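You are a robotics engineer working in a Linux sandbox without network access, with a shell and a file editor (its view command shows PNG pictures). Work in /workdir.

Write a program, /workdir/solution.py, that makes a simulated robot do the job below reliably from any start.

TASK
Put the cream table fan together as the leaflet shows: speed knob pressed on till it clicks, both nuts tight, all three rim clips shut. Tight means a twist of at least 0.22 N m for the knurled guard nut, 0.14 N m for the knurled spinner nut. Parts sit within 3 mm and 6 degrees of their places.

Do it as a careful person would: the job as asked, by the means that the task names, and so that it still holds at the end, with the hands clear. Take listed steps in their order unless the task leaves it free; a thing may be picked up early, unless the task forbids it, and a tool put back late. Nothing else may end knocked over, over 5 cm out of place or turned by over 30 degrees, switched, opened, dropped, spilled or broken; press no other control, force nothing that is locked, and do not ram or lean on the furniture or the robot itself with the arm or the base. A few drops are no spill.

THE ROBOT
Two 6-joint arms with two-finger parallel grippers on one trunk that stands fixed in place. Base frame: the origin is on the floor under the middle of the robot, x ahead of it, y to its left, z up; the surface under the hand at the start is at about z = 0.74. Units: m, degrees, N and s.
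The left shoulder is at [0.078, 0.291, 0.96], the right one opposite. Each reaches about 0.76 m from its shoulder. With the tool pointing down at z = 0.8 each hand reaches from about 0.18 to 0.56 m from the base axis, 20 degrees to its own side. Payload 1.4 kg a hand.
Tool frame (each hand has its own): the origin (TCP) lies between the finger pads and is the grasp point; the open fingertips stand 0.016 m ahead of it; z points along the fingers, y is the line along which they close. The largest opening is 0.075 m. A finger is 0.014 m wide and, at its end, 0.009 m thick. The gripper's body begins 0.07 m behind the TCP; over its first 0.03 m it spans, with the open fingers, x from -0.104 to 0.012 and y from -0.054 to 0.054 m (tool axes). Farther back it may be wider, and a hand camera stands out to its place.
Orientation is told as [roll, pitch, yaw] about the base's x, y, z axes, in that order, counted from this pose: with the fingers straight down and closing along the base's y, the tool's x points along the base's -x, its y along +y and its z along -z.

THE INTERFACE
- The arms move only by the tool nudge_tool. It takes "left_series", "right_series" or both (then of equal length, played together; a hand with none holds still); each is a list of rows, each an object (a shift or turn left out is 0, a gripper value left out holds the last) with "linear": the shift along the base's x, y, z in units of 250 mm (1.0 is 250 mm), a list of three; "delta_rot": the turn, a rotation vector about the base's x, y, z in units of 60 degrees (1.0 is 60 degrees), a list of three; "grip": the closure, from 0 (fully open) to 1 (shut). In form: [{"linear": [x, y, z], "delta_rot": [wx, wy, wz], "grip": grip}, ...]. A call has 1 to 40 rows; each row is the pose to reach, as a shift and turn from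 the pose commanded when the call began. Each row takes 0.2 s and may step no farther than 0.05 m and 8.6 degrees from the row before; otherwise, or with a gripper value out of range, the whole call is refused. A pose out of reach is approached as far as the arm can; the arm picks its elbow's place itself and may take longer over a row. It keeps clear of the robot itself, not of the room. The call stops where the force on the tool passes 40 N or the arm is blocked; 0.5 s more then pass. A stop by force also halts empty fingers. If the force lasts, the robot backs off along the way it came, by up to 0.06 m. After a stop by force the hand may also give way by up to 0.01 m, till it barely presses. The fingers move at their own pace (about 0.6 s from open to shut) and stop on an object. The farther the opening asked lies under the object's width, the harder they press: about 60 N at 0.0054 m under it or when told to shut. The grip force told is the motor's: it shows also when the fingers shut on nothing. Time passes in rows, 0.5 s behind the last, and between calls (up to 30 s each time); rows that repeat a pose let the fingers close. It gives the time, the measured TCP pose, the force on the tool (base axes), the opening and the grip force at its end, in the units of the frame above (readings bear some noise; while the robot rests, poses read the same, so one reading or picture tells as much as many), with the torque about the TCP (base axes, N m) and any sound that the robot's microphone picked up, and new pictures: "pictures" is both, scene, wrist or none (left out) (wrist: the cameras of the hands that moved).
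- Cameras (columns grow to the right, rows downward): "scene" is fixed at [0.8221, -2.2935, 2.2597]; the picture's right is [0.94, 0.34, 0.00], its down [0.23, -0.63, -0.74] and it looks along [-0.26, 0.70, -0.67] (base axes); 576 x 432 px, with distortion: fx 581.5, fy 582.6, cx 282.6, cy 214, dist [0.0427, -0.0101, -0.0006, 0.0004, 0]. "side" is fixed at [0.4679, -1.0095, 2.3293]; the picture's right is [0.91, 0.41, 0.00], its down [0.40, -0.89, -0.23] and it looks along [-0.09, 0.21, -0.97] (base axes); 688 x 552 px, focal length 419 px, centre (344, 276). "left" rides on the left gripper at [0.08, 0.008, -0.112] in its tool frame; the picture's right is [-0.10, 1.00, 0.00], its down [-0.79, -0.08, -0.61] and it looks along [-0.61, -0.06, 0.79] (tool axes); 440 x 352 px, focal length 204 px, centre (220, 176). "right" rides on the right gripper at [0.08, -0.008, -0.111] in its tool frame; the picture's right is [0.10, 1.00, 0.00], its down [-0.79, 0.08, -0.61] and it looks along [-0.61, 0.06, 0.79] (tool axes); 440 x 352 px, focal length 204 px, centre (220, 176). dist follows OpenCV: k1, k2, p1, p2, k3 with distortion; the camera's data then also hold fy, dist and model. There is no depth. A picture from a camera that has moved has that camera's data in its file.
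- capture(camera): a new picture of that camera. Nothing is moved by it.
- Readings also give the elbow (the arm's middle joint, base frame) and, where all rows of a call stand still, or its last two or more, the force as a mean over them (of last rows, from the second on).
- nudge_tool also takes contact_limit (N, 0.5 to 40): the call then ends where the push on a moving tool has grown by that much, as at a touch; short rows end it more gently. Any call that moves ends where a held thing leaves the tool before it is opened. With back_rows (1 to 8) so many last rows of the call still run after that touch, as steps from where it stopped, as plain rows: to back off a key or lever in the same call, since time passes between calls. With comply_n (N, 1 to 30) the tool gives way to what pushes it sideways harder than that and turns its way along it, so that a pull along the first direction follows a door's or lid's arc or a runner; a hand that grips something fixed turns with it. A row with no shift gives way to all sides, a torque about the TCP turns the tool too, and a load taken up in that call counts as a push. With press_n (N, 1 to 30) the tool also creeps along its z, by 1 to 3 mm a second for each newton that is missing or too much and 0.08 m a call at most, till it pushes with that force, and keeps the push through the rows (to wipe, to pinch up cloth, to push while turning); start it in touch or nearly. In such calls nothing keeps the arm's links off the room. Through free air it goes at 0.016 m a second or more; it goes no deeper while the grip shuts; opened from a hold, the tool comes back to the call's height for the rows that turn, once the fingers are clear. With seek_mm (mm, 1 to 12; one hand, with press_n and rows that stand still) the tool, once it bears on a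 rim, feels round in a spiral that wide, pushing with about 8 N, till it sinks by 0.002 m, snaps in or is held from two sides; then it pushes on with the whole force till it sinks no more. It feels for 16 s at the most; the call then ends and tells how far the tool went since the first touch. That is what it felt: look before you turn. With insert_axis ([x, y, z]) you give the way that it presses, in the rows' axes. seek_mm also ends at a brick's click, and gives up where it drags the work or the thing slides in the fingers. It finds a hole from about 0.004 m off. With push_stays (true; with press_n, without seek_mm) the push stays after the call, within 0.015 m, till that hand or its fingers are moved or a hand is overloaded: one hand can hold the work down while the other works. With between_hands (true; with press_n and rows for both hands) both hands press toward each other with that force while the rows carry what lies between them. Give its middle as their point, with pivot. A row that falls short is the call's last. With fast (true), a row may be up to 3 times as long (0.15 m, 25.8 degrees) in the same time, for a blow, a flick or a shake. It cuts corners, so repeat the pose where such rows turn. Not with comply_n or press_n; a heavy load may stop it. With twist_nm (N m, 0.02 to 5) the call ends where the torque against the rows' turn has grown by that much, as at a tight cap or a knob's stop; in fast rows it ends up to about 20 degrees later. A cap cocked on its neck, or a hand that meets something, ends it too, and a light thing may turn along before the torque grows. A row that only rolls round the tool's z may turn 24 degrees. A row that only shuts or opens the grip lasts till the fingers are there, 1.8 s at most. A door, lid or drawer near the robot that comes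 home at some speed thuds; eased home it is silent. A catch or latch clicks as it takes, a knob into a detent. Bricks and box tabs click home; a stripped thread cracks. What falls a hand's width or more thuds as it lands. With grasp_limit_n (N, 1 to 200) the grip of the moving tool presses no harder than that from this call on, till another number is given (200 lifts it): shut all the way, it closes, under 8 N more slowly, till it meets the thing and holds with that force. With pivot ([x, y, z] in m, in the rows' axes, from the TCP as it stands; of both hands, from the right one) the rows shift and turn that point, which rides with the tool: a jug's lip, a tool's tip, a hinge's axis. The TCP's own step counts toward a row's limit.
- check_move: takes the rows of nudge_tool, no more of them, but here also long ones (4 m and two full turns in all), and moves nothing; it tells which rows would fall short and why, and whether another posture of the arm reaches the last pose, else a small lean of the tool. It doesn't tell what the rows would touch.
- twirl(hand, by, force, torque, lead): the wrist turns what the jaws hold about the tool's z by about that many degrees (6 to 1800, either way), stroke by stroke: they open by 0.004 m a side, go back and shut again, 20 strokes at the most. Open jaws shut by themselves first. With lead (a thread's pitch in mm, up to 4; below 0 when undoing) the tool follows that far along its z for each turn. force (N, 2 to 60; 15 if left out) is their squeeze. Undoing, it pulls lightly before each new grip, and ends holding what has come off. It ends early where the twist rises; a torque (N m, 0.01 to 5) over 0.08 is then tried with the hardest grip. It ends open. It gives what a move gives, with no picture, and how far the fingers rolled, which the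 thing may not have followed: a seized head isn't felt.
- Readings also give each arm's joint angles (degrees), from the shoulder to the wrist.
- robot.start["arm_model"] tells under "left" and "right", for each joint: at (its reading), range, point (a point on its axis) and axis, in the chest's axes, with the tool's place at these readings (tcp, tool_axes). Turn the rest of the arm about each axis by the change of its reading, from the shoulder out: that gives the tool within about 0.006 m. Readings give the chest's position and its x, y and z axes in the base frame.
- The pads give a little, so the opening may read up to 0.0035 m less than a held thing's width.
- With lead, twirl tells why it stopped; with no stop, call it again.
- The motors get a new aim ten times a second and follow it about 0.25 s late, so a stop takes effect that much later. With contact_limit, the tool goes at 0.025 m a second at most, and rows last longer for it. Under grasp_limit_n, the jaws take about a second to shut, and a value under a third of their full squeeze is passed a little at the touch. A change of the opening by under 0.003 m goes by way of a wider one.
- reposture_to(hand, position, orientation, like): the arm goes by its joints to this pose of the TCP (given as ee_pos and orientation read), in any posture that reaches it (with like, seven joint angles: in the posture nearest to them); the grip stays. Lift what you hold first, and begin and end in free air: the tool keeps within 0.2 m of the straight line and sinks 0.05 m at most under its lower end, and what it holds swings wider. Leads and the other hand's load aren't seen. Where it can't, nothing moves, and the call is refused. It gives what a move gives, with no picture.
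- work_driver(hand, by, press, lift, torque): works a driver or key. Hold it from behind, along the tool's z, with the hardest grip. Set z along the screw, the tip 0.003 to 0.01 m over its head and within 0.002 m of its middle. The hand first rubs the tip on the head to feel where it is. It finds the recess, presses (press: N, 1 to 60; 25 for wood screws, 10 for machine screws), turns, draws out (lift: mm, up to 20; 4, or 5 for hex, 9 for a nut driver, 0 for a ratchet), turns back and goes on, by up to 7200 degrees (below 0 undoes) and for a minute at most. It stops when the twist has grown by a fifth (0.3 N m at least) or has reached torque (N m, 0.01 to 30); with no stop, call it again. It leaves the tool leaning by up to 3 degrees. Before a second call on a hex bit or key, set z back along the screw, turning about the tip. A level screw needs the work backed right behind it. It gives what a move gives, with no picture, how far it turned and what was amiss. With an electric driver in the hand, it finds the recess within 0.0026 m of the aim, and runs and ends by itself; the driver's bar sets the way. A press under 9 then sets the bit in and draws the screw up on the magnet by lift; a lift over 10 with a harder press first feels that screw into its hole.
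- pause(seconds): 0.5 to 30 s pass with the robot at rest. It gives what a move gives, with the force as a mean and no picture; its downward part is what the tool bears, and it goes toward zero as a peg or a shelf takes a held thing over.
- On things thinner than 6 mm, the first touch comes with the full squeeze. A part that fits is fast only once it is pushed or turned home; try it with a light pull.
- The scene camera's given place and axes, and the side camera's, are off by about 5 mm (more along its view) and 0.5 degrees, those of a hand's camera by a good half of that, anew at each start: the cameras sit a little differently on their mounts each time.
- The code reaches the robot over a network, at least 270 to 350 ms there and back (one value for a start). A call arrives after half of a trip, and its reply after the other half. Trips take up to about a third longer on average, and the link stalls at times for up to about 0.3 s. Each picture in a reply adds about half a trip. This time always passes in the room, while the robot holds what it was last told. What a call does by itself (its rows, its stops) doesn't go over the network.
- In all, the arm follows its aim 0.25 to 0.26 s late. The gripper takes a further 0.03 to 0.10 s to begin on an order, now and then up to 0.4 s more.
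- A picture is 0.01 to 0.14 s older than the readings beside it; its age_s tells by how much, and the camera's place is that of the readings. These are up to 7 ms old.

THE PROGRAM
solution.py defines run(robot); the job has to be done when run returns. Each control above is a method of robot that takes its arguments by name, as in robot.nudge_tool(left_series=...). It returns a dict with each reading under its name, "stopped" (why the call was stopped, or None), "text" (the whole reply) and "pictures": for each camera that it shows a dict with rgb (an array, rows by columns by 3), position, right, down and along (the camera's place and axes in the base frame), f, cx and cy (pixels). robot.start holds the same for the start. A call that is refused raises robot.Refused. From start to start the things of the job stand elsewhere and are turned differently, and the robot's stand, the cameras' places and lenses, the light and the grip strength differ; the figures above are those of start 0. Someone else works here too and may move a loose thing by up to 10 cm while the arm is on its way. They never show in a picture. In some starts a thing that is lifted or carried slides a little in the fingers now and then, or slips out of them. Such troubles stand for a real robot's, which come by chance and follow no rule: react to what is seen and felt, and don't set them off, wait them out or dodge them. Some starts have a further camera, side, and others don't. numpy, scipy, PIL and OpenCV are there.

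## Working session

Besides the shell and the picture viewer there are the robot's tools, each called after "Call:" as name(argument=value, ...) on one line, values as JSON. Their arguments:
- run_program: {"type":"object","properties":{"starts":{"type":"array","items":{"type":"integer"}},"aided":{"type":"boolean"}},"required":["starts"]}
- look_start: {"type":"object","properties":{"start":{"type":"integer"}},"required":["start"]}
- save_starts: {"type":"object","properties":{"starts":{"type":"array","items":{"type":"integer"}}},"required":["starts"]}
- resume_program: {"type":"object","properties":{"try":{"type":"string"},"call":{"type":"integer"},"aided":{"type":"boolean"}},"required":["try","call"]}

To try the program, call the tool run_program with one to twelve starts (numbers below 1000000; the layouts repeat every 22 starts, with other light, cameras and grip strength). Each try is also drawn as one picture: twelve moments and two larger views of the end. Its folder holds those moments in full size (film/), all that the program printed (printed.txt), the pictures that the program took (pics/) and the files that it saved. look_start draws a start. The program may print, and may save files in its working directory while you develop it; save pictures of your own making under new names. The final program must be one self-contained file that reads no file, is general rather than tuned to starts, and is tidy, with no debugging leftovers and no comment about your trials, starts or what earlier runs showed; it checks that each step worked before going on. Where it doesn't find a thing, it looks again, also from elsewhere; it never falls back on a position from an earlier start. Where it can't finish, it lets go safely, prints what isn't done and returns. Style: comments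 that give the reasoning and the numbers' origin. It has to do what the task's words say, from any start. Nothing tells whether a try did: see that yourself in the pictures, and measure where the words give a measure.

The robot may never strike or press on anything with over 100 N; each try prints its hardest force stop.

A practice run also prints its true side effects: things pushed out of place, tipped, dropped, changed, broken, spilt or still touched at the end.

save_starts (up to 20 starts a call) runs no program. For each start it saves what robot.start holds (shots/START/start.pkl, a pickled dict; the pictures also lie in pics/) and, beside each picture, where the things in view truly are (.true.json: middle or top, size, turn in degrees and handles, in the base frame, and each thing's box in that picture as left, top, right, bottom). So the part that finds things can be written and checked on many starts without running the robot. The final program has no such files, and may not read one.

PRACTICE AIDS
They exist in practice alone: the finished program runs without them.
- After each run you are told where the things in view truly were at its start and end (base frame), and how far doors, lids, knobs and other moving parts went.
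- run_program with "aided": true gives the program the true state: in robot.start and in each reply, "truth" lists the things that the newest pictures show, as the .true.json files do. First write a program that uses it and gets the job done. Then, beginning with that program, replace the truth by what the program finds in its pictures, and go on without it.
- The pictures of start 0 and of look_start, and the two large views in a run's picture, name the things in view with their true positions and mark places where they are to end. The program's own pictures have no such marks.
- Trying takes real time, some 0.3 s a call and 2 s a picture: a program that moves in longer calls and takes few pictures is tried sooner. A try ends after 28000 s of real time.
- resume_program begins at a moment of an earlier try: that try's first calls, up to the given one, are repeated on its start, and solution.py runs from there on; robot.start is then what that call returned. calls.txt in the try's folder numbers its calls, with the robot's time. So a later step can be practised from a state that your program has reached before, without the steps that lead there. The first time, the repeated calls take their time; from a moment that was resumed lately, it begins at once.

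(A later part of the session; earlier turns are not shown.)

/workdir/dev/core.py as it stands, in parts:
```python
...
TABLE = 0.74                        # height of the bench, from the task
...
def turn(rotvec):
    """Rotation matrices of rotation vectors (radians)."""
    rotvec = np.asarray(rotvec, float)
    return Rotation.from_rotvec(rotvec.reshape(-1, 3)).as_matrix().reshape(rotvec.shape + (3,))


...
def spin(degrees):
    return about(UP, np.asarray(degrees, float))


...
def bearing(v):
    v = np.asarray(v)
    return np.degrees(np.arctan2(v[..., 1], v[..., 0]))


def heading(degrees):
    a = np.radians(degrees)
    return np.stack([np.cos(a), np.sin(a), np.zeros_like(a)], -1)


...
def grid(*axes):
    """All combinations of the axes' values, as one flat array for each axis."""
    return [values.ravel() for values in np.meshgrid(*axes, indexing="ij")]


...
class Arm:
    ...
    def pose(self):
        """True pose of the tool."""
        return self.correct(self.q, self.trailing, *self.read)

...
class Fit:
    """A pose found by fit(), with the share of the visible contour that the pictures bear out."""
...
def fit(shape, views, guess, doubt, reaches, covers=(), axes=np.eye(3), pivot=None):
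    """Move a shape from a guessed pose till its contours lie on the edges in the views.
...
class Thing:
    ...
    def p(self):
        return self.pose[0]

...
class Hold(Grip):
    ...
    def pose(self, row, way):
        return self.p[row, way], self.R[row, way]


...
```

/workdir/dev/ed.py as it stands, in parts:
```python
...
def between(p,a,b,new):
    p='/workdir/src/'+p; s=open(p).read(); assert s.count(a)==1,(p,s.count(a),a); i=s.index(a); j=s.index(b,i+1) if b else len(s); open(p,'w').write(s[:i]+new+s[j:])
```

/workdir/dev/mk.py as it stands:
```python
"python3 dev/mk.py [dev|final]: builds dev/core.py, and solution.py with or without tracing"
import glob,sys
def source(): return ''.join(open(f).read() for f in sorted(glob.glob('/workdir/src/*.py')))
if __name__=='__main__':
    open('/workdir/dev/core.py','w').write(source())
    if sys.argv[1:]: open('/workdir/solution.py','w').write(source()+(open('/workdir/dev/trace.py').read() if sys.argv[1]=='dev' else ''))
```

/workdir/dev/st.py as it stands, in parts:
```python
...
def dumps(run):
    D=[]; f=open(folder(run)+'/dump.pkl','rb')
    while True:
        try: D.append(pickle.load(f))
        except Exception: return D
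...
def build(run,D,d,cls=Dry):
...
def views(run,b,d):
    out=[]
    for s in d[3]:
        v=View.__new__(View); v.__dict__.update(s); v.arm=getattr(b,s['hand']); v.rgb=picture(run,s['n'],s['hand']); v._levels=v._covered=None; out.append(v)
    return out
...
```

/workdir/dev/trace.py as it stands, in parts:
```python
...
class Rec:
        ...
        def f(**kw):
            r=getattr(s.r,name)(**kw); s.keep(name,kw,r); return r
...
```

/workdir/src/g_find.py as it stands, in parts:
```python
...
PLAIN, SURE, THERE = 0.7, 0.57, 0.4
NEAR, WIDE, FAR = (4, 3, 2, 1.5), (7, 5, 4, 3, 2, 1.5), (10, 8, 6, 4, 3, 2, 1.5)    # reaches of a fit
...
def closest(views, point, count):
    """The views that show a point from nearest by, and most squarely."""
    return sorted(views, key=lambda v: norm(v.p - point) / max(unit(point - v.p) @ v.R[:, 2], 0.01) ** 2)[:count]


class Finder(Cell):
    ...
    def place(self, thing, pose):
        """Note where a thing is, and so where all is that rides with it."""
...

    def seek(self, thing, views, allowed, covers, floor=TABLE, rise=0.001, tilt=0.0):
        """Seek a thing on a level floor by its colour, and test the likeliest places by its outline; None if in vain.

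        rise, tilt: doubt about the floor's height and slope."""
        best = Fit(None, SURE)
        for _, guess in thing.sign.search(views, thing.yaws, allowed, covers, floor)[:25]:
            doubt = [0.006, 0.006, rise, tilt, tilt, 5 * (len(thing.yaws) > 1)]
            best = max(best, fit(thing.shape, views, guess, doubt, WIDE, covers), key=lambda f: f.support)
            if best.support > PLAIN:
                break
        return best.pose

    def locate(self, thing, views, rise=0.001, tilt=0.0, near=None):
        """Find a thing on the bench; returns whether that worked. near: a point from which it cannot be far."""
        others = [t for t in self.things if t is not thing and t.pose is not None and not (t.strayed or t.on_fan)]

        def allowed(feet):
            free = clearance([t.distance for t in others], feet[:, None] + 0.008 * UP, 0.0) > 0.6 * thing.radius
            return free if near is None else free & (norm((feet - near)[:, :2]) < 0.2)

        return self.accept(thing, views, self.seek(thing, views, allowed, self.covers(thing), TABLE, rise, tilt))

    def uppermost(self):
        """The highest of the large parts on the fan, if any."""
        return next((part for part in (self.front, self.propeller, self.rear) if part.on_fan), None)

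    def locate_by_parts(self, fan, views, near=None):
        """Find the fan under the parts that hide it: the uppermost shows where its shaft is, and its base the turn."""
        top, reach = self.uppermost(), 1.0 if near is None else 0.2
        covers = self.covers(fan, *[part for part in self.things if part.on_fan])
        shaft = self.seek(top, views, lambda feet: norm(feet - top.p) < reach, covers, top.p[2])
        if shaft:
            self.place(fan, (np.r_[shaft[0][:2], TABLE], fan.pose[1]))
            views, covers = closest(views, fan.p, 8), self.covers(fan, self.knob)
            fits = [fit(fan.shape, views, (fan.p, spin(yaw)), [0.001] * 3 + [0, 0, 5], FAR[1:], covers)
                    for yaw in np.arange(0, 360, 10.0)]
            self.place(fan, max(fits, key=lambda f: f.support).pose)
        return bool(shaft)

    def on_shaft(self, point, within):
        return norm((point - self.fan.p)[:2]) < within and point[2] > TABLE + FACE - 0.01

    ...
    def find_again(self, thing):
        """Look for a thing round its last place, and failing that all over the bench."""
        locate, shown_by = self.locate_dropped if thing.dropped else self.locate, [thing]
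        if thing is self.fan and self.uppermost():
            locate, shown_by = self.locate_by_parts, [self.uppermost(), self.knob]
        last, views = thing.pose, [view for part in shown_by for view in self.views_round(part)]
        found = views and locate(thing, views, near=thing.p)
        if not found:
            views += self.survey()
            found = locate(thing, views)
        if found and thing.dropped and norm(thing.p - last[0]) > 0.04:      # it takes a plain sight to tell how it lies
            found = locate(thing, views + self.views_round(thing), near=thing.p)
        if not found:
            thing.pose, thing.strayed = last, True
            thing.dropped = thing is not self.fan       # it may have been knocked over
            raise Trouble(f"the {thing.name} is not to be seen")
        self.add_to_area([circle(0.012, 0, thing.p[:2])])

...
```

```bash
cd /workdir; for s in 360 361 352 355; do echo "=== $s"; grep -n "LOOSE\|RESULT\|NOW\|FOUND\|XX\|TRUTH\|snap" runs/051_start$s/trace.txt | cut -c1-230 | head -32; done
```

```text
=== 360
129: 104   234 LOOSE; heard ''
254: 190   430     XX swing a jolt has sprung the speed knob off
255: 190   430   XX start_nut a jolt has sprung the speed knob off
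256: 190   430 XX fit_guard_nut a jolt has sprung the speed knob off
257: 191   430 TRUTH fan fresh [0.454, -0.101, 0.841] z [0.74, 0.943] yaw -45.0 tilt 0 from fan [  0. -30. 101.]
258: 191   430 TRUTH guard nut fresh [0.475, -0.079, 0.906] z [0.899, 0.914] yaw 169.0 tilt 0 from fan [ -0.7   0.4 166. ]
259: 191   430 TRUTH speed knob fresh [0.406, -0.148, 0.774] z [0.765, 0.783] yaw 125.0 tilt 0 from fan [ -0.7 -97.2  34. ]
328: 228   521 FOUND fan [487.9 -82.7 841.6] tilt 0 from fan [ -0.   -0.  101.2]
329: 229   521 TRUTH fan fresh [0.454, -0.101, 0.841] z [0.74, 0.943] yaw -45.0 tilt 0 from fan [  0. -30. 101.]
330: 229   521 NOW fan [487.9 -82.7 740.4] y-46.0 t0.0 err[-0.7 -0.1  0.4] y-0.6 tt0
391: 249   587 FOUND speed knob [ 418.1 -151.   773.1] tilt 4 from fan [  0.7 -97.6  32.7]
392: 250   587 TRUTH speed knob fresh [0.406, -0.148, 0.774] z [0.765, 0.783] yaw 125.0 tilt 0 from fan [ -0.7 -97.2  34. ]
393: 250   587 NOW speed knob [ 417.5 -151.2  764.1] y145.6 t3.5 err[-1.3 -0.9 -0.9] tt0 | on fan [  0.5 -98.2  23.7] true [ -0.7 -97.2  25. ] y170
401: 255   607     !! right None | heard: snap F [-1.0, -2.1, 4.2] T [0.0, -0.03, -0.02]
410: 266   634 TRUTH speed knob fresh [0.406, -0.148, 0.773] z [0.764, 0.782] yaw 125.0 tilt 0 from fan [  0.  -97.9  33. ]
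411: 266   634 TRUTH fan fresh [0.454, -0.1, 0.841] z [0.74, 0.943] yaw -45.0 tilt 0 from fan [  0. -30. 101.]
412: 266   634 RESULT knob on again
=== 361
127: 109   237 LOOSE; heard ''
240: 175   391     XX swing a jolt has sprung the speed knob off
241: 175   391   XX start_nut a jolt has sprung the speed knob off
242: 175   391 XX fit_guard_nut a jolt has sprung the speed knob off
243: 176   391 TRUTH fan fresh [0.472, -0.109, 0.841] z [0.74, 0.943] yaw -48.0 tilt 0 from fan [ -0. -30. 101.]
244: 176   391 TRUTH guard nut fresh [0.494, -0.089, 0.906] z [0.899, 0.914] yaw 105.0 tilt 0 from fan [ -0.1  -0.3 166. ]
245: 176   391 TRUTH speed knob fresh [0.421, -0.155, 0.774] z [0.765, 0.783] yaw -49.0 tilt 0 from fan [  0.1 -98.7  34. ]
312: 214   487 FOUND fan [497.8 -91.4 841.1] tilt 0 from fan [ -0.   -0.  101.2]
313: 215   487 TRUTH fan fresh [0.471, -0.109, 0.841] z [0.74, 0.943] yaw -49.0 tilt 0 from fan [  0. -30. 101.]
314: 215   487 NOW fan [497.8 -91.4 739.9] y-49.4 t0.0 err[ 0.6 -0.8 -0.1] y-0.2 tt0
380: 234   548 FOUND speed knob [ 423.7 -155.   772.2] tilt 4 from fan [  0.1 -97.6  32.3]
381: 235   548 TRUTH speed knob fresh [0.42, -0.154, 0.774] z [0.765, 0.783] yaw -49.0 tilt 0 from fan [  0.5 -98.   34. ]
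382: 235   548 NOW speed knob [ 423.1 -155.   763.2] y78.8 t3.9 err[-0.2  0.  -1.8] tt0 | on fan [ -0.2 -98.1  23.4] true [  0.5 -98.   25. ] y0
390: 240   569     !! right None | heard: snap F [-3.7, -2.6, 4.8] T [-0.12, -0.01, -0.01]
399: 251   597 TRUTH speed knob fresh [0.42, -0.154, 0.773] z [0.764, 0.782] yaw -48.0 tilt 0 from fan [  0.5 -98.   33. ]
400: 251   597 TRUTH fan fresh [0.471, -0.109, 0.841] z [0.74, 0.943] yaw -49.0 tilt 0 from fan [  0. -30. 101.]
401: 251   597 RESULT knob on again
=== 352
124: 102   232       !! left None | heard: snap F [-1.9, 3.5, -1.0] T [0.27, 0.01, 0.07]
136: 109   240 LOOSE; heard 'snap'
247: 185   426     XX swing a jolt has sprung the speed knob off
248: 185   426   XX start_nut a jolt has sprung the speed knob off
249: 185   426 XX fit_guard_nut a jolt has sprung the speed knob off
250: 186   426 TRUTH fan fresh [0.427, -0.075, 0.841] z [0.74, 0.943] yaw -42.0 tilt 0 from fan [ -0. -30. 101.]
251: 186   426 TRUTH guard nut fresh [0.448, -0.053, 0.906] z [0.899, 0.914] yaw 1.0 tilt 0 from fan [  0.9   0.4 166. ]
252: 186   426 TRUTH speed knob fresh [0.382, -0.126, 0.773] z [0.764, 0.782] yaw 59.0 tilt 0 from fan [  0.7 -98.   33. ]
363: 295   660 FOUND fan [448.3 -41.8 841.9] tilt 0 from fan [  0.    0.  101.2]
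364: 296   660 TRUTH fan fresh [0.427, -0.075, 0.841] z [0.74, 0.943] yaw -42.0 tilt 0 from fan [ -0. -30. 101.]
365: 296   660 NOW fan [448.3 -41.8 740.7] y-40.6 t0.0 err[-0.6 -0.4  0.7] y-0.4 tt0
423: 316   731 FOUND speed knob [ 386.  -115.6  771. ] tilt 4 from fan [  0.7 -96.6  30.3]
424: 317   731 TRUTH speed knob fresh [0.382, -0.126, 0.773] z [0.764, 0.782] yaw 59.0 tilt 0 from fan [  0.7 -98.   33. ]
425: 317   731 NOW speed knob [ 386.4 -115.9  762. ] y17.6 t3.5 err[ 0.2  0.8 -2. ] tt0 | on fan [  1.2 -96.5  21.3] true [  0.7 -98.   24. ] y101
440: 333   788   XX lean_on the left hand was stopped in row 9 (left hand): the arm was blocked (hand on something outside); the commanded pose is now the measured one
441: 333   788 XX fit_knob the left hand was stopped in row 9 (left hand): the arm was blocked (hand on something outside); the commanded pose is now the measured one
483: 354   848 XX fit_knob the speed knob does not click
522: 373   898 XX fit_knob the speed knob does not click
560: 391   945 XX fit_knob the speed knob does not click
573: 398   970     XX track_fan the fan is not where it was
574: 398   970   XX touch the fan is not where it was
575: 398   970 XX fit_knob the fan is not where it was
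576: 399   970 TRUTH fan fresh [0.427, -0.075, 0.841] z [0.74, 0.943] yaw -42.0 tilt 0 from fan [ -0. -30. 101.]
766: 505  1209 FOUND fan [448.5 -41.7 841.4] tilt 0 from fan [ -0.   -0.  101.2]
767: 506  1209 TRUTH fan fresh [0.427, -0.075, 0.841] z [0.74, 0.943] yaw -42.0 tilt 0 from fan [ -0. -30. 101.]
768: 506  1209 NOW fan [448.5 -41.7 740.2] y-40.7 t0.0 err[-0.4 -0.4  0.2] y-0.5 tt0
777: 510  1257     XX track_fan the fan is not where it was
778: 510  1257   XX touch the fan is not where it was
779: 510  1257 XX fit_knob the fan is not where it was
780: 511  1257 TRUTH fan fresh [0.427, -0.075, 0.841] z [0.74, 0.943] yaw -42.0 tilt 0 from fan [ -0. -30. 101.]
954: 616  1499 FOUND fan [448.7 -41.7 841.6] tilt 0 from fan [ -0.   -0.  101.2]
955: 617  1499 TRUTH fan fresh [0.427, -0.075, 0.841] z [0.74, 0.943] yaw -42.0 tilt 0 from fan [ -0. -30. 101.]
=== 355
103:  95   209       XX confirm the speed knob is not where it was
104:  95   209     XX pick the speed knob is not where it was
105:  95   209   XX fetch the speed knob is not where it was
106:  95   209 XX put_on the speed knob is not where it was
107:  96   209 TRUTH speed knob fresh [0.335, 0.084, 0.749] z [0.74, 0.758] yaw 152.0 tilt 0 from fan [-316.8    3.9    9. ]
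123: 110   255 FOUND speed knob [336.3  92.4 749.1] tilt 0 from fan [-318.     3.7    9.1]
124: 111   255 TRUTH speed knob fresh [0.335, 0.084, 0.749] z [0.74, 0.758] yaw 152.0 tilt 0 from fan [-316.8    3.9    9. ]
125: 111   255 NOW speed knob [336.3  92.4 740.1] y0.0 t0.0 err[-0.2  0.5  0.1] tt0
175: 140   312 LOOSE; heard ''
304: 229   512     XX swing a jolt has sprung the speed knob off
305: 229   512   XX start_nut a jolt has sprung the speed knob off
306: 229   512 XX fit_guard_nut a jolt has sprung the speed knob off
307: 230   512 TRUTH fan fresh [0.535, -0.164, 0.841] z [0.74, 0.943] yaw -45.0 tilt 0 from fan [  0. -30. 101.]
308: 230   512 TRUTH guard nut fresh [0.556, -0.143, 0.906] z [0.899, 0.914] yaw 40.0 tilt 0 from fan [  0.   -0.3 166. ]
309: 230   512 TRUTH speed knob fresh [0.488, -0.212, 0.774] z [0.765, 0.783] yaw 148.0 tilt 0 from fan [  0.7 -97.2  34. ]
403: 341   735 XX find_again the fan is not to be seen
404: 342   735 TRUTH fan fresh [0.535, -0.164, 0.841] z [0.74, 0.943] yaw -45.0 tilt 0 from fan [  0. -30. 101.]
405: 342   735 TRUTH speed knob fresh [0.488, -0.212, 0.774] z [0.765, 0.783] yaw 148.0 tilt 0 from fan [  0.7 -97.2  34. ]
494: 446   970 XX find_again the fan is not to be seen
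495: 447   970 TRUTH fan fresh [0.535, -0.164, 0.841] z [0.74, 0.943] yaw -45.0 tilt 0 from fan [  0. -30. 101.]
496: 447   970 TRUTH speed knob fresh [0.488, -0.212, 0.774] z [0.765, 0.783] yaw 148.0 tilt 0 from fan [  0.7 -97.2  34. ]
583: 553  1212 XX find_again the fan is not to be seen
584: 554  1212 TRUTH fan fresh [0.535, -0.164, 0.841] z [0.74, 0.943] yaw -45.0 tilt 0 from fan [  0. -30. 101.]
585: 554  1212 TRUTH speed knob fresh [0.488, -0.212, 0.774] z [0.765, 0.783] yaw 148.0 tilt 0 from fan [  0.7 -97.2  34. ]
672: 660  1458 XX find_again the fan is not to be seen
673: 661  1458 TRUTH fan fresh [0.535, -0.164, 0.841] z [0.74, 0.943] yaw -45.0 tilt 0 from fan [  0. -30. 101.]
```

```bash
cd /workdir && sed -n 318,403p runs/051_start355/trace.txt | grep -v " go(" | cut -c1-150 | head -50; echo; sed -n 260,330p runs/051_start352/trace.txt | grep -v " go(" | cut -c1-150 | head -20; cat src/d_tint.py
```

```text
 238   536   watch(left,[ 0.554 -0.113  0.89 ],f,(0.25,0.31),(rear guard)) -> True  
 243   545   watch(left,[ 0.554 -0.113  0.89 ],f,(0.25,0.31),(rear guard)) -> True  
 247   556   watch(right,[ 0.554 -0.113  0.89 ],f,(0.25,0.31),(rear guard)) -> True  
 250   562   watch(right,[ 0.554 -0.113  0.89 ],f,(0.25,0.31),(rear guard)) -> True  
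 254   577   watch(left,[ 0.484 -0.18   0.764],f,(0.25,0.31),(speed knob)) -> True  
 258   583   watch(left,[ 0.484 -0.18   0.764],f,(0.25,0.31),(speed knob)) -> True  
 264   596   watch(right,[ 0.484 -0.18   0.764],f,(0.25,0.31),(speed knob)) -> True  
 268   602   watch(right,[ 0.484 -0.18   0.764],f,(0.25,0.31),(speed knob)) -> True  
 271   607     fit rear guard 8 s0.14 [ 0.8 -0.2 -0.4] [-0. -0.  0.]
 271   607     fit rear guard 8 s0.21 [ 0.   1.2 -0.2] [-0.  0. -0.]
 271   607     fit rear guard 8 s0.15 [-0.7  3.5  1.9] [ 0. -0. -0.]
 271   607     fit rear guard 8 s0.24 [-0.9  3.4  0.7] [-0.  0.  0.]
 271   607     fit rear guard 8 s0.15 [ 0.9 -0.5 -1.5] [ 0. -0. -0.]
 341   735     fit rear guard 42 s0.04 [ 5.5  8.4 -0.6] [-0.  0. -0.]
 341   735     fit rear guard 42 s0.10 [-5.5 -0.7 -0.9] [ 0. -0.  0.]
 341   735     fit rear guard 42 s0.02 [-13.6  11.2   1.5] [ 0. -0.  0.]
 341   735     fit rear guard 42 s0.04 [-4.5 -5.6 -1.1] [0. 0. 0.]
 341   735     fit rear guard 42 s0.01 [ 12.2 -11.7   1.2] [0. 0. 0.]
 341   735     fit rear guard 42 s0.07 [ 1.5 -1.4 -0. ] [0. 0. 0.]
 341   735     fit rear guard 42 s0.10 [ 0.5 -1.1 -1.4] [0. 0. 0.]
 341   735     fit rear guard 42 s0.07 [-0.6 -0.3  1.5] [ 0. -0.  0.]
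 341   735     fit rear guard 42 s0.10 [12.  -4.2  1. ] [0. 0. 0.]
 341   735     fit rear guard 42 s0.11 [ 3.4  4.6 -0.2] [-0. -0.  0.]
 341   735     fit rear guard 42 s0.13 [-5.  -9.5  0.4] [-0. -0.  0.]
 341   735     fit rear guard 42 s0.03 [-2.4 -3.5 -0.4] [-0. -0. -0.]
 341   735     fit rear guard 42 s0.24 [18.1 10.6  3.6] [ 0.  0. -0.]
 341   735     fit rear guard 42 s0.13 [-0.7 -1.4  1.6] [-0.  0. -0.]
 341   735     fit rear guard 42 s0.09 [ 0.4 -0.7  1.5] [-0. -0.  0.]
 341   735     fit rear guard 42 s0.06 [1.2 0.1 0.2] [ 0. -0.  0.]
 341   735     fit rear guard 42 s0.16 [ 6.  -2.8  2. ] [-0. -0. -0.]
 341   735     fit rear guard 42 s0.08 [4.9 7.7 0.6] [-0.  0. -0.]
 341   735     fit rear guard 42 s0.08 [-1.  -0.9  0.2] [ 0. -0. -0.]
 341   735     fit rear guard 42 s0.10 [-0.3 -0.5  0.3] [ 0. -0. -0.]
 341   735     fit rear guard 42 s0.08 [ 5.  -3.1  0. ] [ 0.  0. -0.]
 341   735     fit rear guard 42 s0.02 [ 0.7 -6.7  1.6] [-0. -0. -0.]
 341   735     fit rear guard 42 s0.15 [-3.6  0.2  3.3] [ 0. -0. -0.]
 341   735     fit rear guard 42 s0.11 [ 2.  -1.2 -1. ] [-0.  0.  0.]
 341   735     fit rear guard 42 s0.05 [-6.2  0.1  1.6] [-0.  0. -0.]
 341   735 XX find_again the fan is not to be seen

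 193   449   watch(left,[ 0.466 -0.054  0.891],f,(0.25,0.31),(rear guard)) -> True  
 196   456   watch(left,[ 0.466 -0.054  0.891],f,(0.25,0.31),(rear guard)) -> True  
 200   468   watch(right,[ 0.466 -0.054  0.891],f,(0.25,0.31),(rear guard)) -> True  
 203   475   watch(right,[ 0.466 -0.054  0.891],f,(0.25,0.31),(rear guard)) -> True  
 208   489   watch(left,[ 0.382 -0.103  0.765],f,(0.25,0.31),(speed knob)) -> True  
 212   496   watch(left,[ 0.382 -0.103  0.765],f,(0.25,0.31),(speed knob)) -> True  
 218   513   watch(right,[ 0.382 -0.103  0.765],f,(0.25,0.31),(speed knob)) -> True  
 222   522   watch(right,[ 0.382 -0.103  0.765],f,(0.25,0.31),(speed knob)) -> True  
 225   528     fit rear guard 8 s0.07 [-0.2  0.8 -0.7] [ 0. -0. -0.]
 225   528     fit rear guard 8 s0.14 [ 0.8  1.1 -0.9] [ 0.  0. -0.]
 295   660     fit rear guard 42 s0.08 [-5.7 -5.   0.2] [0. 0. 0.]
 295   660     fit rear guard 42 s0.04 [ 0.8 -0.2  0.2] [-0.  0.  0.]
 295   660     fit rear guard 42 s0.08 [-3.2  0.4 -2.6] [ 0.  0. -0.]
 295   660     fit rear guard 42 s0.08 [-0.4  2.4 -2. ] [ 0.  0. -0.]
 295   660     fit rear guard 42 s0.04 [8.5 6.3 1.1] [0. 0. 0.]
 295   660     fit rear guard 42 s0.02 [-1.4  2.3 -0.1] [-0.  0. -0.]
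 295   660     fit rear guard 42 s0.12 [ 0.2 -0.4 -0.1] [ 0. -0. -0.]
 295   660     fit rear guard 42 s0.11 [ 0.9 -0.7 -1.6] [0. 0. 0.]
 295   660     fit rear guard 42 s0.71 [ 0.8  1.3 -0.2] [ 0.  0. -0.]
 295   660     fit fan 8 s0.38 [-0.4 -0.8  0.4] [ 0.  -0.  -7.9]


# ---------------------------------------------------------------- finding things by their colour

BLUE, LIGHT = np.eye(2)
CREAM = 0.6 * LIGHT - BLUE


def tint_at(views, points, mix, covers=()):
    """A mix of blueness and brightness at a table of points: the median over the views, NaN where none sees.

    Glare, and whatever stands higher or lower than the points, falls elsewhere in each view and drops out."""
    seen = []
    for view in views:
        logs = np.log(view.levels() + 12)       # as logarithms, to which the exposure only adds
        image = (mix[0] * (logs[..., 2] - logs[..., 0]) + mix[1] * logs.mean(2)).astype(np.float32)
        image[view.hidden(covers)] = np.nan
        pixels = np.clip(view.project(points), -9, 9999).astype(np.float32)
        seen.append(cv2.remap(image, pixels, None, cv2.INTER_LINEAR, borderValue=np.nan))
    seen = np.sort(seen, 0)
    count = np.isfinite(seen).sum(0, keepdims=True)
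    return (np.take_along_axis(seen, (count - 1) // 2, 0) + np.take_along_axis(seen, count // 2, 0))[0] / 2


def summit(places, marks):
    """The middle of the highest peak in a series of marks; None where there is no peak."""
    best = marks.argmax()
    if marks[best] <= max(np.median(marks), marks[0], marks[-1], 0):
        return None
    weight = np.maximum(marks - (marks[best] + np.median(marks)) / 2, 0) * (np.abs(places - places[best]) < 7)
    return float(weight @ places / weight.sum())


def mask_of(outlines, half, holes=()):
    """A square mask of convex outlines that are given in cells from its middle."""
    mask = np.zeros((2 * half + 1,) * 2, np.uint8)
    for value, clouds in ((1, outlines), (0, holes)):
        for cells in clouds:
            cv2.fillConvexPoly(mask, cv2.convexHull((cells + half).round().astype(np.int32)), value)
    return mask


def likeness(image, mask, band):
    """At each cell of a map, the correlation with a mask and a band of so many cells round it. NaN does not count."""
    window = cv2.dilate(mask, cv2.getStructuringElement(cv2.MORPH_ELLIPSE, (2 * band + 1,) * 2))
    total = lambda values, mask: cv2.filter2D(values, -1, mask.astype(np.float32), borderType=cv2.BORDER_CONSTANT)
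    known, image = np.isfinite(image).astype(np.float32), np.nan_to_num(image)
    count = total(known, window) + 1e-3
    share, mean = total(known, mask) / count, total(image, window) / count
    spread = total(image ** 2, window) / count - mean ** 2 + 0.05 ** 2      # a faint likeness is none
    alike = (total(image, mask) / count - share * mean) / np.sqrt(np.maximum(share * (1 - share) * spread, 1e-6))
    return alike * (count > 0.7 * window.sum())


class Sign:
    """Level patches at one height of a thing that stand out from their surroundings by a tint."""

    CELL = 0.0025   # of the map in which they are sought: about a pixel at the distance of the bench

    def __init__(self, height, mix, patches, holes=(), limit=2.0):
        self.height, self.mix, self.patches, self.holes = height, mix, patches, holes
        self.limit = limit      # to the contrast that counts: else anything gaudy would outdo a pale part

    def search(self, views, yaws, allowed, covers, floor=TABLE):
        """The likeliest places on a level floor, best first: likeness (up to 1) and pose of each."""
        x, y = np.meshgrid(np.arange(0.1, 0.95, self.CELL), np.arange(-0.6, 0.6, self.CELL), indexing="ij")
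        feet = np.stack([x, y, np.full_like(x, floor)], -1)
        image = tint_at(views, feet + self.height * UP, self.mix, covers)
        image = self.limit * np.tanh((image - np.nanmedian(image)) / self.limit)
        size = max(norm(patch[:, :2]).max() for patch in self.patches)
        band = int(np.clip(0.7 * size, 0.01, 0.02) / self.CELL)
        best, best_yaw = np.zeros(x.shape), np.zeros(x.shape)
        for yaw in yaws:
            cells = lambda clouds: [(cloud @ spin(yaw).T)[:, 1::-1] / self.CELL for cloud in clouds]
            mask = mask_of(cells(self.patches), int(size / self.CELL) + band + 1, cells(self.holes))
            alike = likeness(image, mask, band)
            best_yaw[alike > best] = yaw
            best = np.maximum(best, alike)
        peaks = (best == cv2.dilate(best, np.ones((11, 11)))) & (best > 0.3)
        peaks[peaks] = allowed(feet[peaks])
        return [(best[peaks][k], (feet[peaks][k], spin(best_yaw[peaks][k]))) for k in np.argsort(-best[peaks])]
```

```bash
cd /workdir && export OMP_NUM_THREADS=1 OPENBLAS_NUM_THREADS=1 && python3 - <<'E'
import sys; sys.path.insert(0,'dev'); from ed import *
sub('g_find.py','''        """The highest of the large parts on the fan, if any."""
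        return next((part for part in (self.front, self.propeller, self.rear) if part.on_fan), None)''','''        """The part that shows best from above where the fan's shaft is, if there is any on it."""
        return next((part for part in (self.front, self.propeller, self.nut, self.rear) if part.on_fan), None)''')
sub('g_find.py','''reach, covers, top.p[2])''','''reach, covers, top.p[2], 0.002)''')
E
python3 dev/mk.py; cat > /tmp/lp.py <<'E'
import sys,time; sys.path.insert(0,'/workdir/dev')
from st import *
def test(run,d,label,shift=0.0):
    b=build(run,D,d,Fitter); V=views(run,b,d); true=b.fan.pose
    if shift: b.place(b.fan,(b.fan.p+shift*heading(70),b.fan.pose[1]@spin(20)))
    t0=time.time(); ok=b.locate_by_parts(b.fan,V,near=b.fan.p)
    print(run,label,len(V),'views',b.uppermost().name,ok,(b.fan.p*1000).round(1),round(b.fan.yaw,1),'before',(true[0]*1000).round(1),round(float(bearing(true[1][:,0])),1),'%ds'%(time.time()-t0),flush=True)
for run in sys.argv[1:]:
    D=dumps(run)
    if run.startswith('051'):
        d=next(d for d in D if d[1]=='fit' and d[2]=='rear guard' and len(d[3])==8); test(run,d,'nut')
    else:
        ds=[d for d in D if d[1]=='fit' and d[2]=='front guard' and len(d[3])>=5]
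        test(run,ds[-1],'front',0.03)
        ds=[d for d in D if d[1]=='fit' and d[2]=='head' and len(d[3])==2 and d[6]['things']['spinner nut'][1]]
        test(run,ds[0],'propeller',0.03)
E
(python3 /tmp/lp.py 051_start355 051_start352 051_start360 051_start361 050_start351 &
python3 /tmp/lp.py 050_start352 050_start355 050_start364 050_start370; wait) 2>&1 | tail -30
```

```text
050_start352 front 6 views front guard False [460.1 -14.6 740.6] -21.6 before [449.8 -42.8 740.6] -41.6 0s
050_start352 propeller 2 views propeller True [447.2 -42.3 738.9] -38.5 before [448.8 -42.  741.5] -39.8 5s
050_start355 front 6 views front guard False [ 574.6 -101.7  739.5] -23.9 before [ 564.3 -129.8  739.5] -43.9 0s
050_start355 propeller 2 views propeller True [ 564.8 -128.9  739.7] -43.0 before [ 563.5 -129.3  741.1] -40.4 5s
051_start355 nut 8 views guard nut True [ 564.2 -128.9  739.6] -43.7 before [ 554.1 -112.7  740.4] -46.8 16s
050_start364 front 6 views front guard True [508.5 -41.5 739.5] -53.1 before [508.5 -41.7 739.7] -53.3 14s
050_start364 propeller 2 views propeller False [518.1 -14.  740.7] -32.7 before [507.8 -42.2 740.7] -52.7 0s
050_start370 front 6 views front guard False [ 545.9 -109.9  740. ] -21.5 before [ 535.7 -138.1  740. ] -41.5 0s
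050_start370 propeller 2 views propeller False [ 545.9 -109.6  740.8] -20.2 before [ 535.7 -137.8  740.8] -40.2 0s
051_start352 nut 8 views guard nut True [448.6 -41.5 740.7] -40.7 before [465.9 -53.6 741.3] -59.3 18s
051_start360 nut 8 views guard nut True [487.9 -82.8 740.4] -46.1 before [481.4 -63.9 740.5] -61.6 15s
051_start361 nut 8 views guard nut False [490.6 -73.4 740.6] -60.6 before [490.6 -73.4 740.6] -60.6 1s
050_start351 front 6 views front guard True [459.4 -71.9 740.6] 134.6 before [459.4 -72.4 740.1] 135.0 12s
050_start351 propeller 2 views propeller True [460.1 -70.  742.1] 138.2 before [458.1 -71.6 742.4] 133.0 4s
```

```bash
cd /workdir && export OMP_NUM_THREADS=1 OPENBLAS_NUM_THREADS=1 && grep -n -A22 "    def locate(self" dev/old/src_048/g_find.py && python3 - <<'E'
import sys; sys.path.insert(0,'dev'); from ed import *
old=open('dev/old/src_048/g_find.py').read()
loc=old[old.index('    def locate(self'):old.index('    def on_shaft(')]
between('g_find.py','    def seek(self','    def on_shaft(',loc+'''    def locate_under_guard(self, fan, views, near=None):
        """Find the fan once a guard hides it: the guard's rings show where its shaft is, and its base the turn."""
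        guard, last = self.front if self.front.on_fan else self.rear, fan.pose
        views, best = closest(views, fan.p, 8), Fit(None, THERE + 0.1)
        # A fit finds the rings from 12 mm off; the task tells of things moved by up to 10 cm.
        for shift in sorted(np.transpose(grid(*[np.arange(-0.105, 0.11, 0.015)] * 2, [0.0])), key=norm):
            self.place(fan, (last[0] + shift, last[1]))
            found = fit(guard.shape, views, guard.pose, [0.008, 0.008, 0.001, 0, 0, 0], FAR, self.covers(fan, guard))
            best = max(best, found, key=lambda f: f.support)
            if best.support > SURE:
                break
        self.place(fan, (np.r_[best.pose[0][:2], TABLE], last[1]) if best.pose else last)
        if best.pose:
            covers = self.covers(fan, self.knob)
            fits = [fit(fan.shape, views, (fan.p, spin(yaw)), [0.001] * 3 + [0, 0, 5], FAR[1:], covers)
                    for yaw in np.arange(0, 360, 10.0)]
            self.place(fan, max(fits, key=lambda f: f.support).pose)
        return bool(best.pose)

''')
sub('g_find.py','''        if thing is self.fan and self.uppermost():
            locate, shown_by = self.locate_by_parts, [self.uppermost(), self.knob]
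''','''        if thing is self.fan and self.rear.on_fan:
            locate, shown_by = self.locate_under_guard, [self.rear, self.knob]
''')
E
python3 dev/mk.py; awk 'length>120 {print FILENAME": "FNR}' src/*.py; sed -i 's/locate_by_parts/locate_under_guard/; s/b.uppermost().name,//' /tmp/lp.py
(python3 /tmp/lp.py 051_start355 051_start352 051_start360 051_start361 050_start351 &
python3 /tmp/lp.py 050_start352 050_start355 050_start364 050_start370; wait) 2>&1 | tail -30
```

```text
138:    def locate(self, thing, views, rise=0.001, tilt=0.0, near=None):
139-        """Seek a thing on the bench by its colour, and test the likeliest places by its outline.
140-
141-        rise, tilt: doubt about the bench's height and slope; near: a point from which it cannot be far."""
142-        others = [t for t in self.things if t is not thing and t.pose is not None and not (t.strayed or t.on_fan)]
143-
144-        def allowed(feet):
145-            free = clearance([t.distance for t in others], feet[:, None] + 0.008 * UP, 0.0) > 0.6 * thing.radius
146-            return free if near is None else free & (norm((feet - near)[:, :2]) < 0.2)
147-
148-        best = Fit(None, SURE)
149-        for _, guess in thing.sign.search(views, thing.yaws, allowed, self.covers(thing))[:25]:
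150-            doubt = [0.006, 0.006, rise, tilt, tilt, 5 * (len(thing.yaws) > 1)]
151-            found = fit(thing.shape, views, guess, doubt, WIDE, self.covers(thing))
152-            best = max(best, found, key=lambda f: f.support)
153-            if best.support > PLAIN:
154-                break
155-        return self.accept(thing, views, best.pose)
156-
157-    def on_shaft(self, point, within):
158-        return norm((point - self.fan.p)[:2]) < within and point[2] > TABLE + FACE - 0.01
159-
160-    def rests_at(self, part, views, guess):
050_start352 front 6 views True [449.9 -42.6 740.8] -41.3 before [449.8 -42.8 740.6] -41.6 12s
051_start355 nut 8 views True [ 564.2 -128.9  739.6] -43.7 before [ 554.1 -112.7  740.4] -46.8 15s
050_start352 propeller 2 views True [449.  -43.8 739.3] -44.3 before [448.8 -42.  741.5] -39.8 5s
050_start355 front 6 views True [ 564.5 -129.2  740.2] -44.0 before [ 564.3 -129.8  739.5] -43.9 11s
051_start352 nut 8 views True [448.6 -41.5 740.7] -40.7 before [465.9 -53.6 741.3] -59.3 15s
050_start355 propeller 2 views True [ 564.7 -128.9  739.8] -43.0 before [ 563.5 -129.3  741.1] -40.4 5s
051_start360 nut 8 views True [487.9 -82.8 740.4] -46.1 before [481.4 -63.9 740.5] -61.6 15s
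050_start364 front 6 views True [508.5 -41.5 739.5] -53.1 before [508.5 -41.7 739.7] -53.3 12s
050_start364 propeller 2 views True [508.7 -42.  738.7] -52.7 before [507.8 -42.2 740.7] -52.7 6s
051_start361 nut 8 views True [497.8 -91.4 739.9] -49.4 before [490.6 -73.4 740.6] -60.6 19s
050_start370 front 6 views True [ 535.4 -138.1  739.9] -42.0 before [ 535.7 -138.1  740. ] -41.5 15s
050_start370 propeller 2 views True [ 535.4 -138.2  742.6] -45.3 before [ 535.7 -137.8  740.8] -40.2 7s
050_start351 front 6 views True [459.4 -71.8 740.7] 134.6 before [459.4 -72.4 740.1] 135.0 17s
050_start351 propeller 2 views True [460.6 -69.9 742. ] -41.5 before [458.1 -71.6 742.4] 133.0 6s
```

```bash
cd /workdir && export OMP_NUM_THREADS=1 OPENBLAS_NUM_THREADS=1 && python3 - <<'E'
import sys; sys.path.insert(0,'dev'); from ed import *
sub('g_find.py','''        """Find the fan once a guard hides it: the guard's rings show where its shaft is, and its base the turn."""
        guard, last = self.front if self.front.on_fan else self.rear, fan.pose
        views, best = closest(views, fan.p, 8), Fit(None, THERE + 0.1)
        # A fit finds the rings from 12 mm off; the task tells of things moved by up to 10 cm.
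        for shift in sorted(np.transpose(grid(*[np.arange(-0.105, 0.11, 0.015)] * 2, [0.0])), key=norm):
''','''        """Find the fan once a guard hides it: the guard's rings show where its shaft is, and its base the turn."""
        guard, last = self.front if self.front.on_fan else self.rear, fan.pose
        views, best = closest(views, fan.p, 8), Fit(None, THERE + 0.1)
        # A fit finds the rings from 12 mm off. The task tells of things moved by up to 10 cm.
        steps = np.arange(-0.105, 0.11, 0.015) if near is not None else np.arange(-0.21, 0.22, 0.015)
        for shift in sorted(np.transpose(grid(steps, steps, [0.0])), key=norm):
''')
E
python3 dev/mk.py; (python3 dev/dry2.py 034_start22 034_start1 038_start158 & python3 dev/dry2.py 038_start165 038_start131 038_start170; wait) 2>&1 | cut -c1-330; python3 -m pyflakes dev/core.py 2>&1 | head
```

```text
038_start165  spe:r1.3/45 press:r10 rea:r2.2/0 s100 gua:l1.6/30> gua:r1.6/25 DRAG:r110@-105,dn9,m2.1 pro:r2.1/40 s100 spi:l1.5/45 fro:r2.1/35 cl4.2 cr4.1 cl3.8 Vr(-0.01,-0.06,0.20) Vr(-0.02,-0.06,0.20) Vl(0.06,-0.07,0.16) | 274 calls 75 pics 54s
034_start22  spe:r1.8/35 press:r9 rea:r2.2/5 s100 gua:l1.6/30 DRAG:l49@150,dn1,m2.1 pro:l2.1/35 s100 spi:l1.7/40 fro:l2.1/35 cl4.1 cr4.1 cl3.9 Vr(0.05,-0.19,0.16) Vr(0.05,-0.07,0.13) Vl(0.05,-0.07,0.16) | 250 calls 72 pics 54s
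038_start131  spe:l1.3/45 press:l26 rea:r2.2/0 s100 gua:r1.5/35 pro:r1.7/45 s100 spi:r1.8/35 fro:r2.1/25 cl4.2 cr4.2 cr3.0 Vr(0.04,-0.06,0.16) Vl(0.07,-0.09,0.16) Vr(0.01,-0.06,0.20) | 237 calls 70 pics 32s
034_start1  spe:r1.8/35 press:r18 s100 gua:l1.6/30> rea:r2.2/0 s100 gua:r1.6/25 DRAG:l50@-135,dn-7,m2.1 pro:r2.1/35 s100 spi:r1.8/40 fro:r2.1/30 cl4.1 cr4.1 cl3.8 Vr(0.01,-0.09,0.16) Vr(0.02,-0.07,0.13) Vl(0.08,-0.07,0.16) | 271 calls 75 pics 52s
038_start170  spe:r1.8/35 press:r10 s100 spi:l1.8/20> rea:r2.2/0 s100 gua:l1.5/35 DRAG:r69@-105,dn10,m2.1 pro:r2.1/40 s100 spi:l1.8/40 fro:l2.1/35 cl4.1 cr4.1 cl3.8 Vr(-0.02,-0.09,0.20) Vr(0.02,-0.07,0.16) Vl(-0.02,-0.05,0.20) | 266 calls 75 pics 57s
038_start158  spe:r1.8/35 press:r17 rea:r2.2/0 s100 gua:l1.5/40 DRAG:r70@-90,dn6,m2.1 pro:r2.1/40 s100 spi:r1.8/35 fro:r2.1/40 cl3.6 cl4.2 cr4.1 Vl(0.01,-0.07,0.16) Vr(0.03,-0.05,0.16) Vr(-0.02,-0.05,0.20) | 255 calls 72 pics 46s
python3.13: No module named pyflakes
```

```bash
cd /workdir && cat src/b_calib.py src/d_unknown.py; cat dev/mk.py
```

```text
# ---------------------------------------------------------------- calibration
# The readings lie degrees off the truth, mostly by constant errors of the joints' zeros.
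# These are found by asking that every spot of the room that several pictures show be one
# point in space (a bundle adjustment).

def find_spots(view):
    """Store the picture's SIFT spots, leaving out the gripper, which rides with the camera."""
    mask = (~gripper_mask(view, 8)).astype(np.uint8)
    grey = cv2.cvtColor(view.rgb, cv2.COLOR_RGB2GRAY)
    spots, looks = cv2.SIFT_create(1500, contrastThreshold=0.012).detectAndCompute(grey, mask)
    if looks is None:
        spots, looks = [], np.ones((0, 128), np.float32)
    # OpenCV's doubled first octave shifts the spots by a quarter pixel.
    view.spots = (np.array([s.pt for s in spots]).reshape(-1, 2) - 0.25 - view.centre) / view.f
    view.looks = np.sqrt(looks / looks.sum(1, keepdims=True))


def match_spots(a, b, slack):
    """Index pairs of spots that look alike and whose rays meet within the slack (rad)."""
    if min(len(a.spots), len(b.spots)) < 10 or a.R[:, 2] @ b.R[:, 2] < 0.3:
        return []
    likeness = a.looks @ b.looks.T
    first, best = np.arange(len(likeness)), likeness.argmax(1)
    two = np.sqrt(np.maximum(2 + 2 * np.partition(-likeness, 1, axis=1)[:, :2], 0))
    good = (two[:, 0] < 0.8 * two[:, 1]) & (likeness.argmax(0)[best] == first)
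    i, j = first[good], best[good]
    ray_a, ray_b = (v.rays(v.spots[k] * v.f + v.centre) for v, k in ((a, i), (b, j)))
    line = unit(b.p - a.p)
    off = np.abs((np.cross(line, ray_a) * ray_b).sum(1))
    good = off < slack * np.maximum(norm(np.cross(line, ray_a)), norm(np.cross(line, ray_b)))
    i, j = i[good], j[good]
    if slack > 0.05:    # too loose to sort out false pairs: these must agree among themselves
        if len(i) < 14:
            return []
        agree = cv2.findEssentialMat(a.spots[i], b.spots[j], np.eye(3), cv2.RANSAC, 0.99, 0.8 / a.f)[1]
        if agree is None or agree.sum() < 14:
            return []
        i, j = i[agree[:, 0] > 0], j[agree[:, 0] > 0]
    return list(zip(i, j))


def link_spots(views, slack):
    """Points in space, and for each sighting its view, its point and its place in the picture."""
    parent = {}

    def root(key):
        while parent.setdefault(key, key) != key:
            key = parent[key]
        return key

    for a in range(len(views)):
        for b in range(a):
            for i, j in match_spots(views[a], views[b], slack):
                parent[root((a, i))] = root((b, j))
    tracks = {}
    for key in list(parent):
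        tracks.setdefault(root(key), []).append(key)
    points, sightings = [], []
    for track in tracks.values():
        if len({v for v, _ in track}) < len(track):
            continue
        eyes = np.array([views[v].p for v, _ in track])
        rays = unit(np.array([views[v].R @ np.r_[views[v].spots[i], 1] for v, i in track]))
        across = np.eye(3) - rays[:, :, None] * rays[:, None, :]
        point = np.linalg.solve(across.sum(0) + 1e-9 * np.eye(3), apply(across, eyes).sum(0))
        depth = ((point - eyes) * rays).sum(1)
        if depth.min() > 0.12 and depth.max() < 5 and (norm(apply(across, point - eyes)) / depth).max() < slack:
            sightings += [(v, len(points), *views[v].spots[i]) for v, i in track]
            points.append(point)
    return np.array(points), np.array(sightings)


def adjust(arms, views, points, sightings, tolerances):
    """Gauss-Newton on the arms' errors, the cameras' places and the points.

    The tolerance (pixels) beyond which a sighting loses its weight shrinks round by round."""
    seen_in, seen = sightings[:, 0].astype(int), sightings[:, 1].astype(int)
    count, f = len(views), views[0].f
    first_point, first_error = 6 * count, 6 * count + 3 * len(points)
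    kinds = len(Arm.SPREAD)
    size = first_error + kinds * len(arms)
    # What the model cannot explain of a camera's place: about 0.7 mm and 0.12 degrees.
    trust = 1 / np.r_[[0.0007] * 3, np.radians([0.12] * 3)]

    def misfit(view):
        p, R = view.modelled()
        return trust * np.r_[view.p - p, rotvec(view.R @ R.T)]

    for tolerance in tolerances:
        axes = np.array([v.R for v in views])[seen_in]
        offset = points[seen] - np.array([v.p for v in views])[seen_in]
        local = apply(inverse(axes), offset)
        depth = np.maximum(local[:, 2:], 0.02)
        residual = f * (local[:, :2] / depth - sightings[:, 2:])
        weight = 1 / (0.4 * np.sqrt(1 + (norm(residual) / tolerance) ** 2))    # spots are good to 0.4 px
        slope = np.concatenate([np.broadcast_to(np.eye(2), (len(local), 2, 2)),
                                -(local[:, :2] / depth)[..., None]], 2)
        by_point = (f * weight / depth[:, 0])[:, None, None] * slope @ inverse(axes)
        values = np.concatenate([-by_point, np.cross(by_point, offset[:, None]), by_point], 2)
        columns = np.c_[6 * seen_in[:, None] + np.arange(6), first_point + 3 * seen[:, None] + np.arange(3)]
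        blocks = [sparse.csr_matrix((values.ravel(), np.repeat(columns, 2, 0).ravel(),
                                     9 * np.arange(2 * len(local) + 1)), (2 * len(local), size))]
        residuals = [(residual * weight[:, None]).ravel()]
        for k, view in enumerate(views):
            base = first_error + kinds * arms.index(view.arm)
            block = sparse.lil_matrix((6, size))
            block[:, 6 * k:6 * k + 6] = np.diag(trust)
            block[:, base:base + kinds] = -trust[:, None] * camera_slopes(view)
            blocks.append(block)
            residuals.append(misfit(view))
        for k, arm in enumerate(arms):
            blocks.append(sparse.diags(1 / arm.SPREAD, first_error + kinds * k, (kinds, size)))
            residuals.append((arm.errors - arm.EXPECTED) / arm.SPREAD)
        J = sparse.vstack(blocks).tocsr()
        step = -solve_with_points(J.T @ J + 10 * sparse.identity(size), J.T @ np.concatenate(residuals),
                                  first_point, first_error)
        for view, change in zip(views, step[:first_point].reshape(-1, 6)):
            view.p, view.R = view.p + change[:3], turn(change[3:]) @ view.R
        points += step[first_point:first_error].reshape(-1, 3)
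        for arm, change in zip(arms, step[first_error:].reshape(-1, kinds)):
            arm.set_errors(arm.errors + change)
    return norm(residual)


def solve_with_points(H, g, first, end):
    """Solve H x = g, where the unknowns from first to end are points that only tie to the others."""
    H = H.tocsr()
    rest = np.r_[:first, end:H.shape[0]]
    own = H[first:end, first:end].tobsr((3, 3))
    own.data = np.linalg.inv(own.data)
    tie = H[rest][:, first:end]
    passed = tie @ own
    x = np.zeros(len(g))
    x[rest] = np.linalg.solve((H[rest][:, rest] - passed @ tie.T).toarray(), g[rest] - passed @ g[first:end])
    x[first:end] = own @ (g[first:end] - tie.T @ x[rest])
    return x


def camera_slopes(view):
    """How each of the arm's errors shifts and turns the camera."""
    _, hand, points, axes = view.arm.forward(view.q + view.arm.errors[:6])
    slopes = np.zeros((6, len(Arm.SPREAD)))
    slopes[:, :6] = np.c_[np.cross(axes, view.p - points), axes].T
    slopes[:3, 6:9] = slopes[3:, 9:12] = hand
    slopes[:, 12:15] = slopes[:, 1:4] * view.arm.weight(view.q)[1:4]
    slopes[:, 15:] = np.eye(6)
    slopes[:3, 18:] = np.cross(np.eye(3), view.p - view.arm.shoulder).T
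    return slopes


def calibrate(arms, views, rough):
    """Fit the arms' errors to the views; returns the points of the room that were found."""
    for view in views:
        if not hasattr(view, "spots"):
            find_spots(view)
    # At first the cameras may be 6 degrees off each; after that a pair of rays must nearly meet.
    rounds = [(0.2, np.geomspace(15, 0.8, 10))] * rough + [(0.012, np.geomspace(1.5, 0.5, 5))]
    for slack, tolerances in rounds:
        points, sightings = link_spots(views, slack)
        if len(points) < 100:
            raise Trouble("the pictures have too little in common to calibrate the arms")
        misses = adjust(arms, views, points, sightings, tolerances)
    return points[np.bincount(sightings[misses < 0.8, 1].astype(int), minlength=len(points)) >= 3]


def fit_plane(points, tolerances, stiffness=0.0):
    """Slopes and height at x = y = 0 of the near-level plane that most of the points lie in."""
    A = np.c_[points[:, :2], np.ones(len(points))]
    plane = np.array([0, 0, np.median(points[:, 2])])
    for tolerance in tolerances:
        weight = 1 / (1 + ((A @ plane - points[:, 2]) / tolerance) ** 2) ** 2
        plane = np.linalg.solve(A.T @ (A * weight[:, None]) + np.diag([stiffness, stiffness, 0]),
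                                A.T @ (weight * points[:, 2]))
    return plane


def level(arms, views, plane, height):
    """Turn the robot and its views so that a plane becomes level, at a given height; returns the move.

    The trunk itself leans by a degree or so, which no reading and no joint's zero tells."""
    R = turn(np.cross(unit(np.r_[-plane[:2], 1]), UP))
    chest = np.array([0, 0, 0.96])
    shift = chest - R @ chest
    if height is not None:
        shift[2] = height - (R @ [0, 0, plane[2]])[2]
    for arm in arms:
        arm.levelled = arm.levelled.moved(shift, R)
        arm.set_errors(arm.errors)
    for view in views:
        view.p, view.R = R @ view.p + shift, R @ view.R
    return shift, R


# ---------------------------------------------------------------- whatever else stands on the bench

def sweep(views, covers, x, y, heights):
    """How well the views agree on the texture at each point of a grid over the bench.

    They agree where there is a surface. The mark is their mean correlation, scaled by how many see the point."""
    images = []
    for view in views:
        images.append(np.log(view.levels() + 12))
        images[-1][view.hidden(covers)] = np.nan
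    blur = lambda image: cv2.GaussianBlur(image, (7, 7), 0)
    power = lambda image: cv2.transform(image * image, np.full((1, 3), 1 / 3))
    marks = []
    for height in heights:
        total, own, count = np.zeros((len(x), len(y), 3), np.float32), 0.0, 0
        for view, image in zip(views, images):
            lens = np.c_[view.f * np.eye(3, 2), np.r_[view.centre, 1]]
            offset = np.array([x[0], y[0], TABLE + height]) - view.p
            to_pixel = lens @ view.R.T @ np.c_[[0, y[1] - y[0], 0], [x[1] - x[0], 0, 0], offset]
            layer = cv2.warpPerspective(image, to_pixel, (len(y), len(x)), borderValue=(np.nan,) * 4,
                                        flags=cv2.INTER_LINEAR | cv2.WARP_INVERSE_MAP)
            layer -= blur(layer)
            contrast = blur(power(layer))
            # From farther than 0.55 m a pixel is larger than a cell. A contrast under 3 % is grain.
            distance = np.sqrt((x[:, None] - view.p[0]) ** 2 + (y - view.p[1]) ** 2 + offset[2] ** 2)
            seen = np.isfinite(contrast) & (distance > 0.17) & (distance < 0.55)
            layer = cv2.patchNaNs(layer, 0) * np.where(seen, (contrast + 0.03 ** 2) ** -0.5, 0)[..., None]
            total, own, count = total + layer, own + power(layer), count + seen
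        agreement = blur((power(total) - own) / np.maximum(count * (count - 1), 1))
        marks.append(agreement * np.sqrt(np.clip(count - 1, 0, 9)) * (count > 2))
    return np.array(marks)


def without_specks(mask, least):
    """A mask without its connected pieces of fewer than so many cells."""
    pieces = ndimage.label(mask, np.ones((3,) * mask.ndim))[0]
    return mask & (np.bincount(pieces.ravel())[pieces] >= least)


VOXEL, CORNER = 0.005, np.array([0.0, -0.8, TABLE])     # of the clutter's relief


def relief(points):
    """The height, in voxels, of the highest point over each place of the bench."""
    top = np.zeros((240, 320), np.float32)
    cells = ((points - CORNER) / VOXEL).round().astype(int)
    cells = cells[((cells[:, :2] >= 0) & (cells[:, :2] < top.shape)).all(1)]
    np.maximum.at(top, (cells[:, 0], cells[:, 1]), cells[:, 2])
    # A plain face shows only its edges: gaps of up to 5 cm are closed.
    return cv2.morphologyEx(top, cv2.MORPH_CLOSE, cv2.getStructuringElement(cv2.MORPH_ELLIPSE, (11, 11)))


def relief_distance(top):
    """Distance function of a relief; all under it is taken for solid."""
    air = np.maximum(np.arange(100), 1) > top[..., None]
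    air[0, 0, 0] = False
    field = ndimage.distance_transform_edt(air, VOXEL).astype(np.float32)

    def distance(points):
        return ndimage.map_coordinates(field, np.moveaxis((points - CORNER) / VOXEL, -1, 0), order=1, mode="nearest")
    return distance


def find_surfaces(views, covers):
    """Points on what stands on the bench outside the covers."""
    x, y, heights = np.arange(0.2, 0.9, 0.003), np.arange(-0.55, 0.6, 0.003), np.arange(0, 0.27, 0.004)
    marks = sweep(views, covers, x, y, heights)
    # Chance agreement stays under 0.6. The best match of each column counts, and over it any good one: a rod
    # may hang over a housing.
    solid = (marks > 0.6) & (marks == ndimage.maximum_filter1d(marks, 7, 0))
    solid &= np.arange(len(heights))[:, None, None] >= marks.argmax(0)
    solid[heights < 0.012] = False      # what is flatter is in nobody's way
    k, i, j = np.nonzero(without_specks(ndimage.maximum_filter1d(solid, 3, 0), 70) & solid)
    return np.c_[x[i], y[j], TABLE + heights[k]]
"python3 dev/mk.py [dev|final]: builds dev/core.py, and solution.py with or without tracing"
import glob,sys
def source(): return ''.join(open(f).read() for f in sorted(glob.glob('/workdir/src/*.py')))
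if __name__=='__main__':
    open('/workdir/dev/core.py','w').write(source())
    if sys.argv[1:]: open('/workdir/solution.py','w').write(source()+(open('/workdir/dev/trace.py').read() if sys.argv[1]=='dev' else ''))
```

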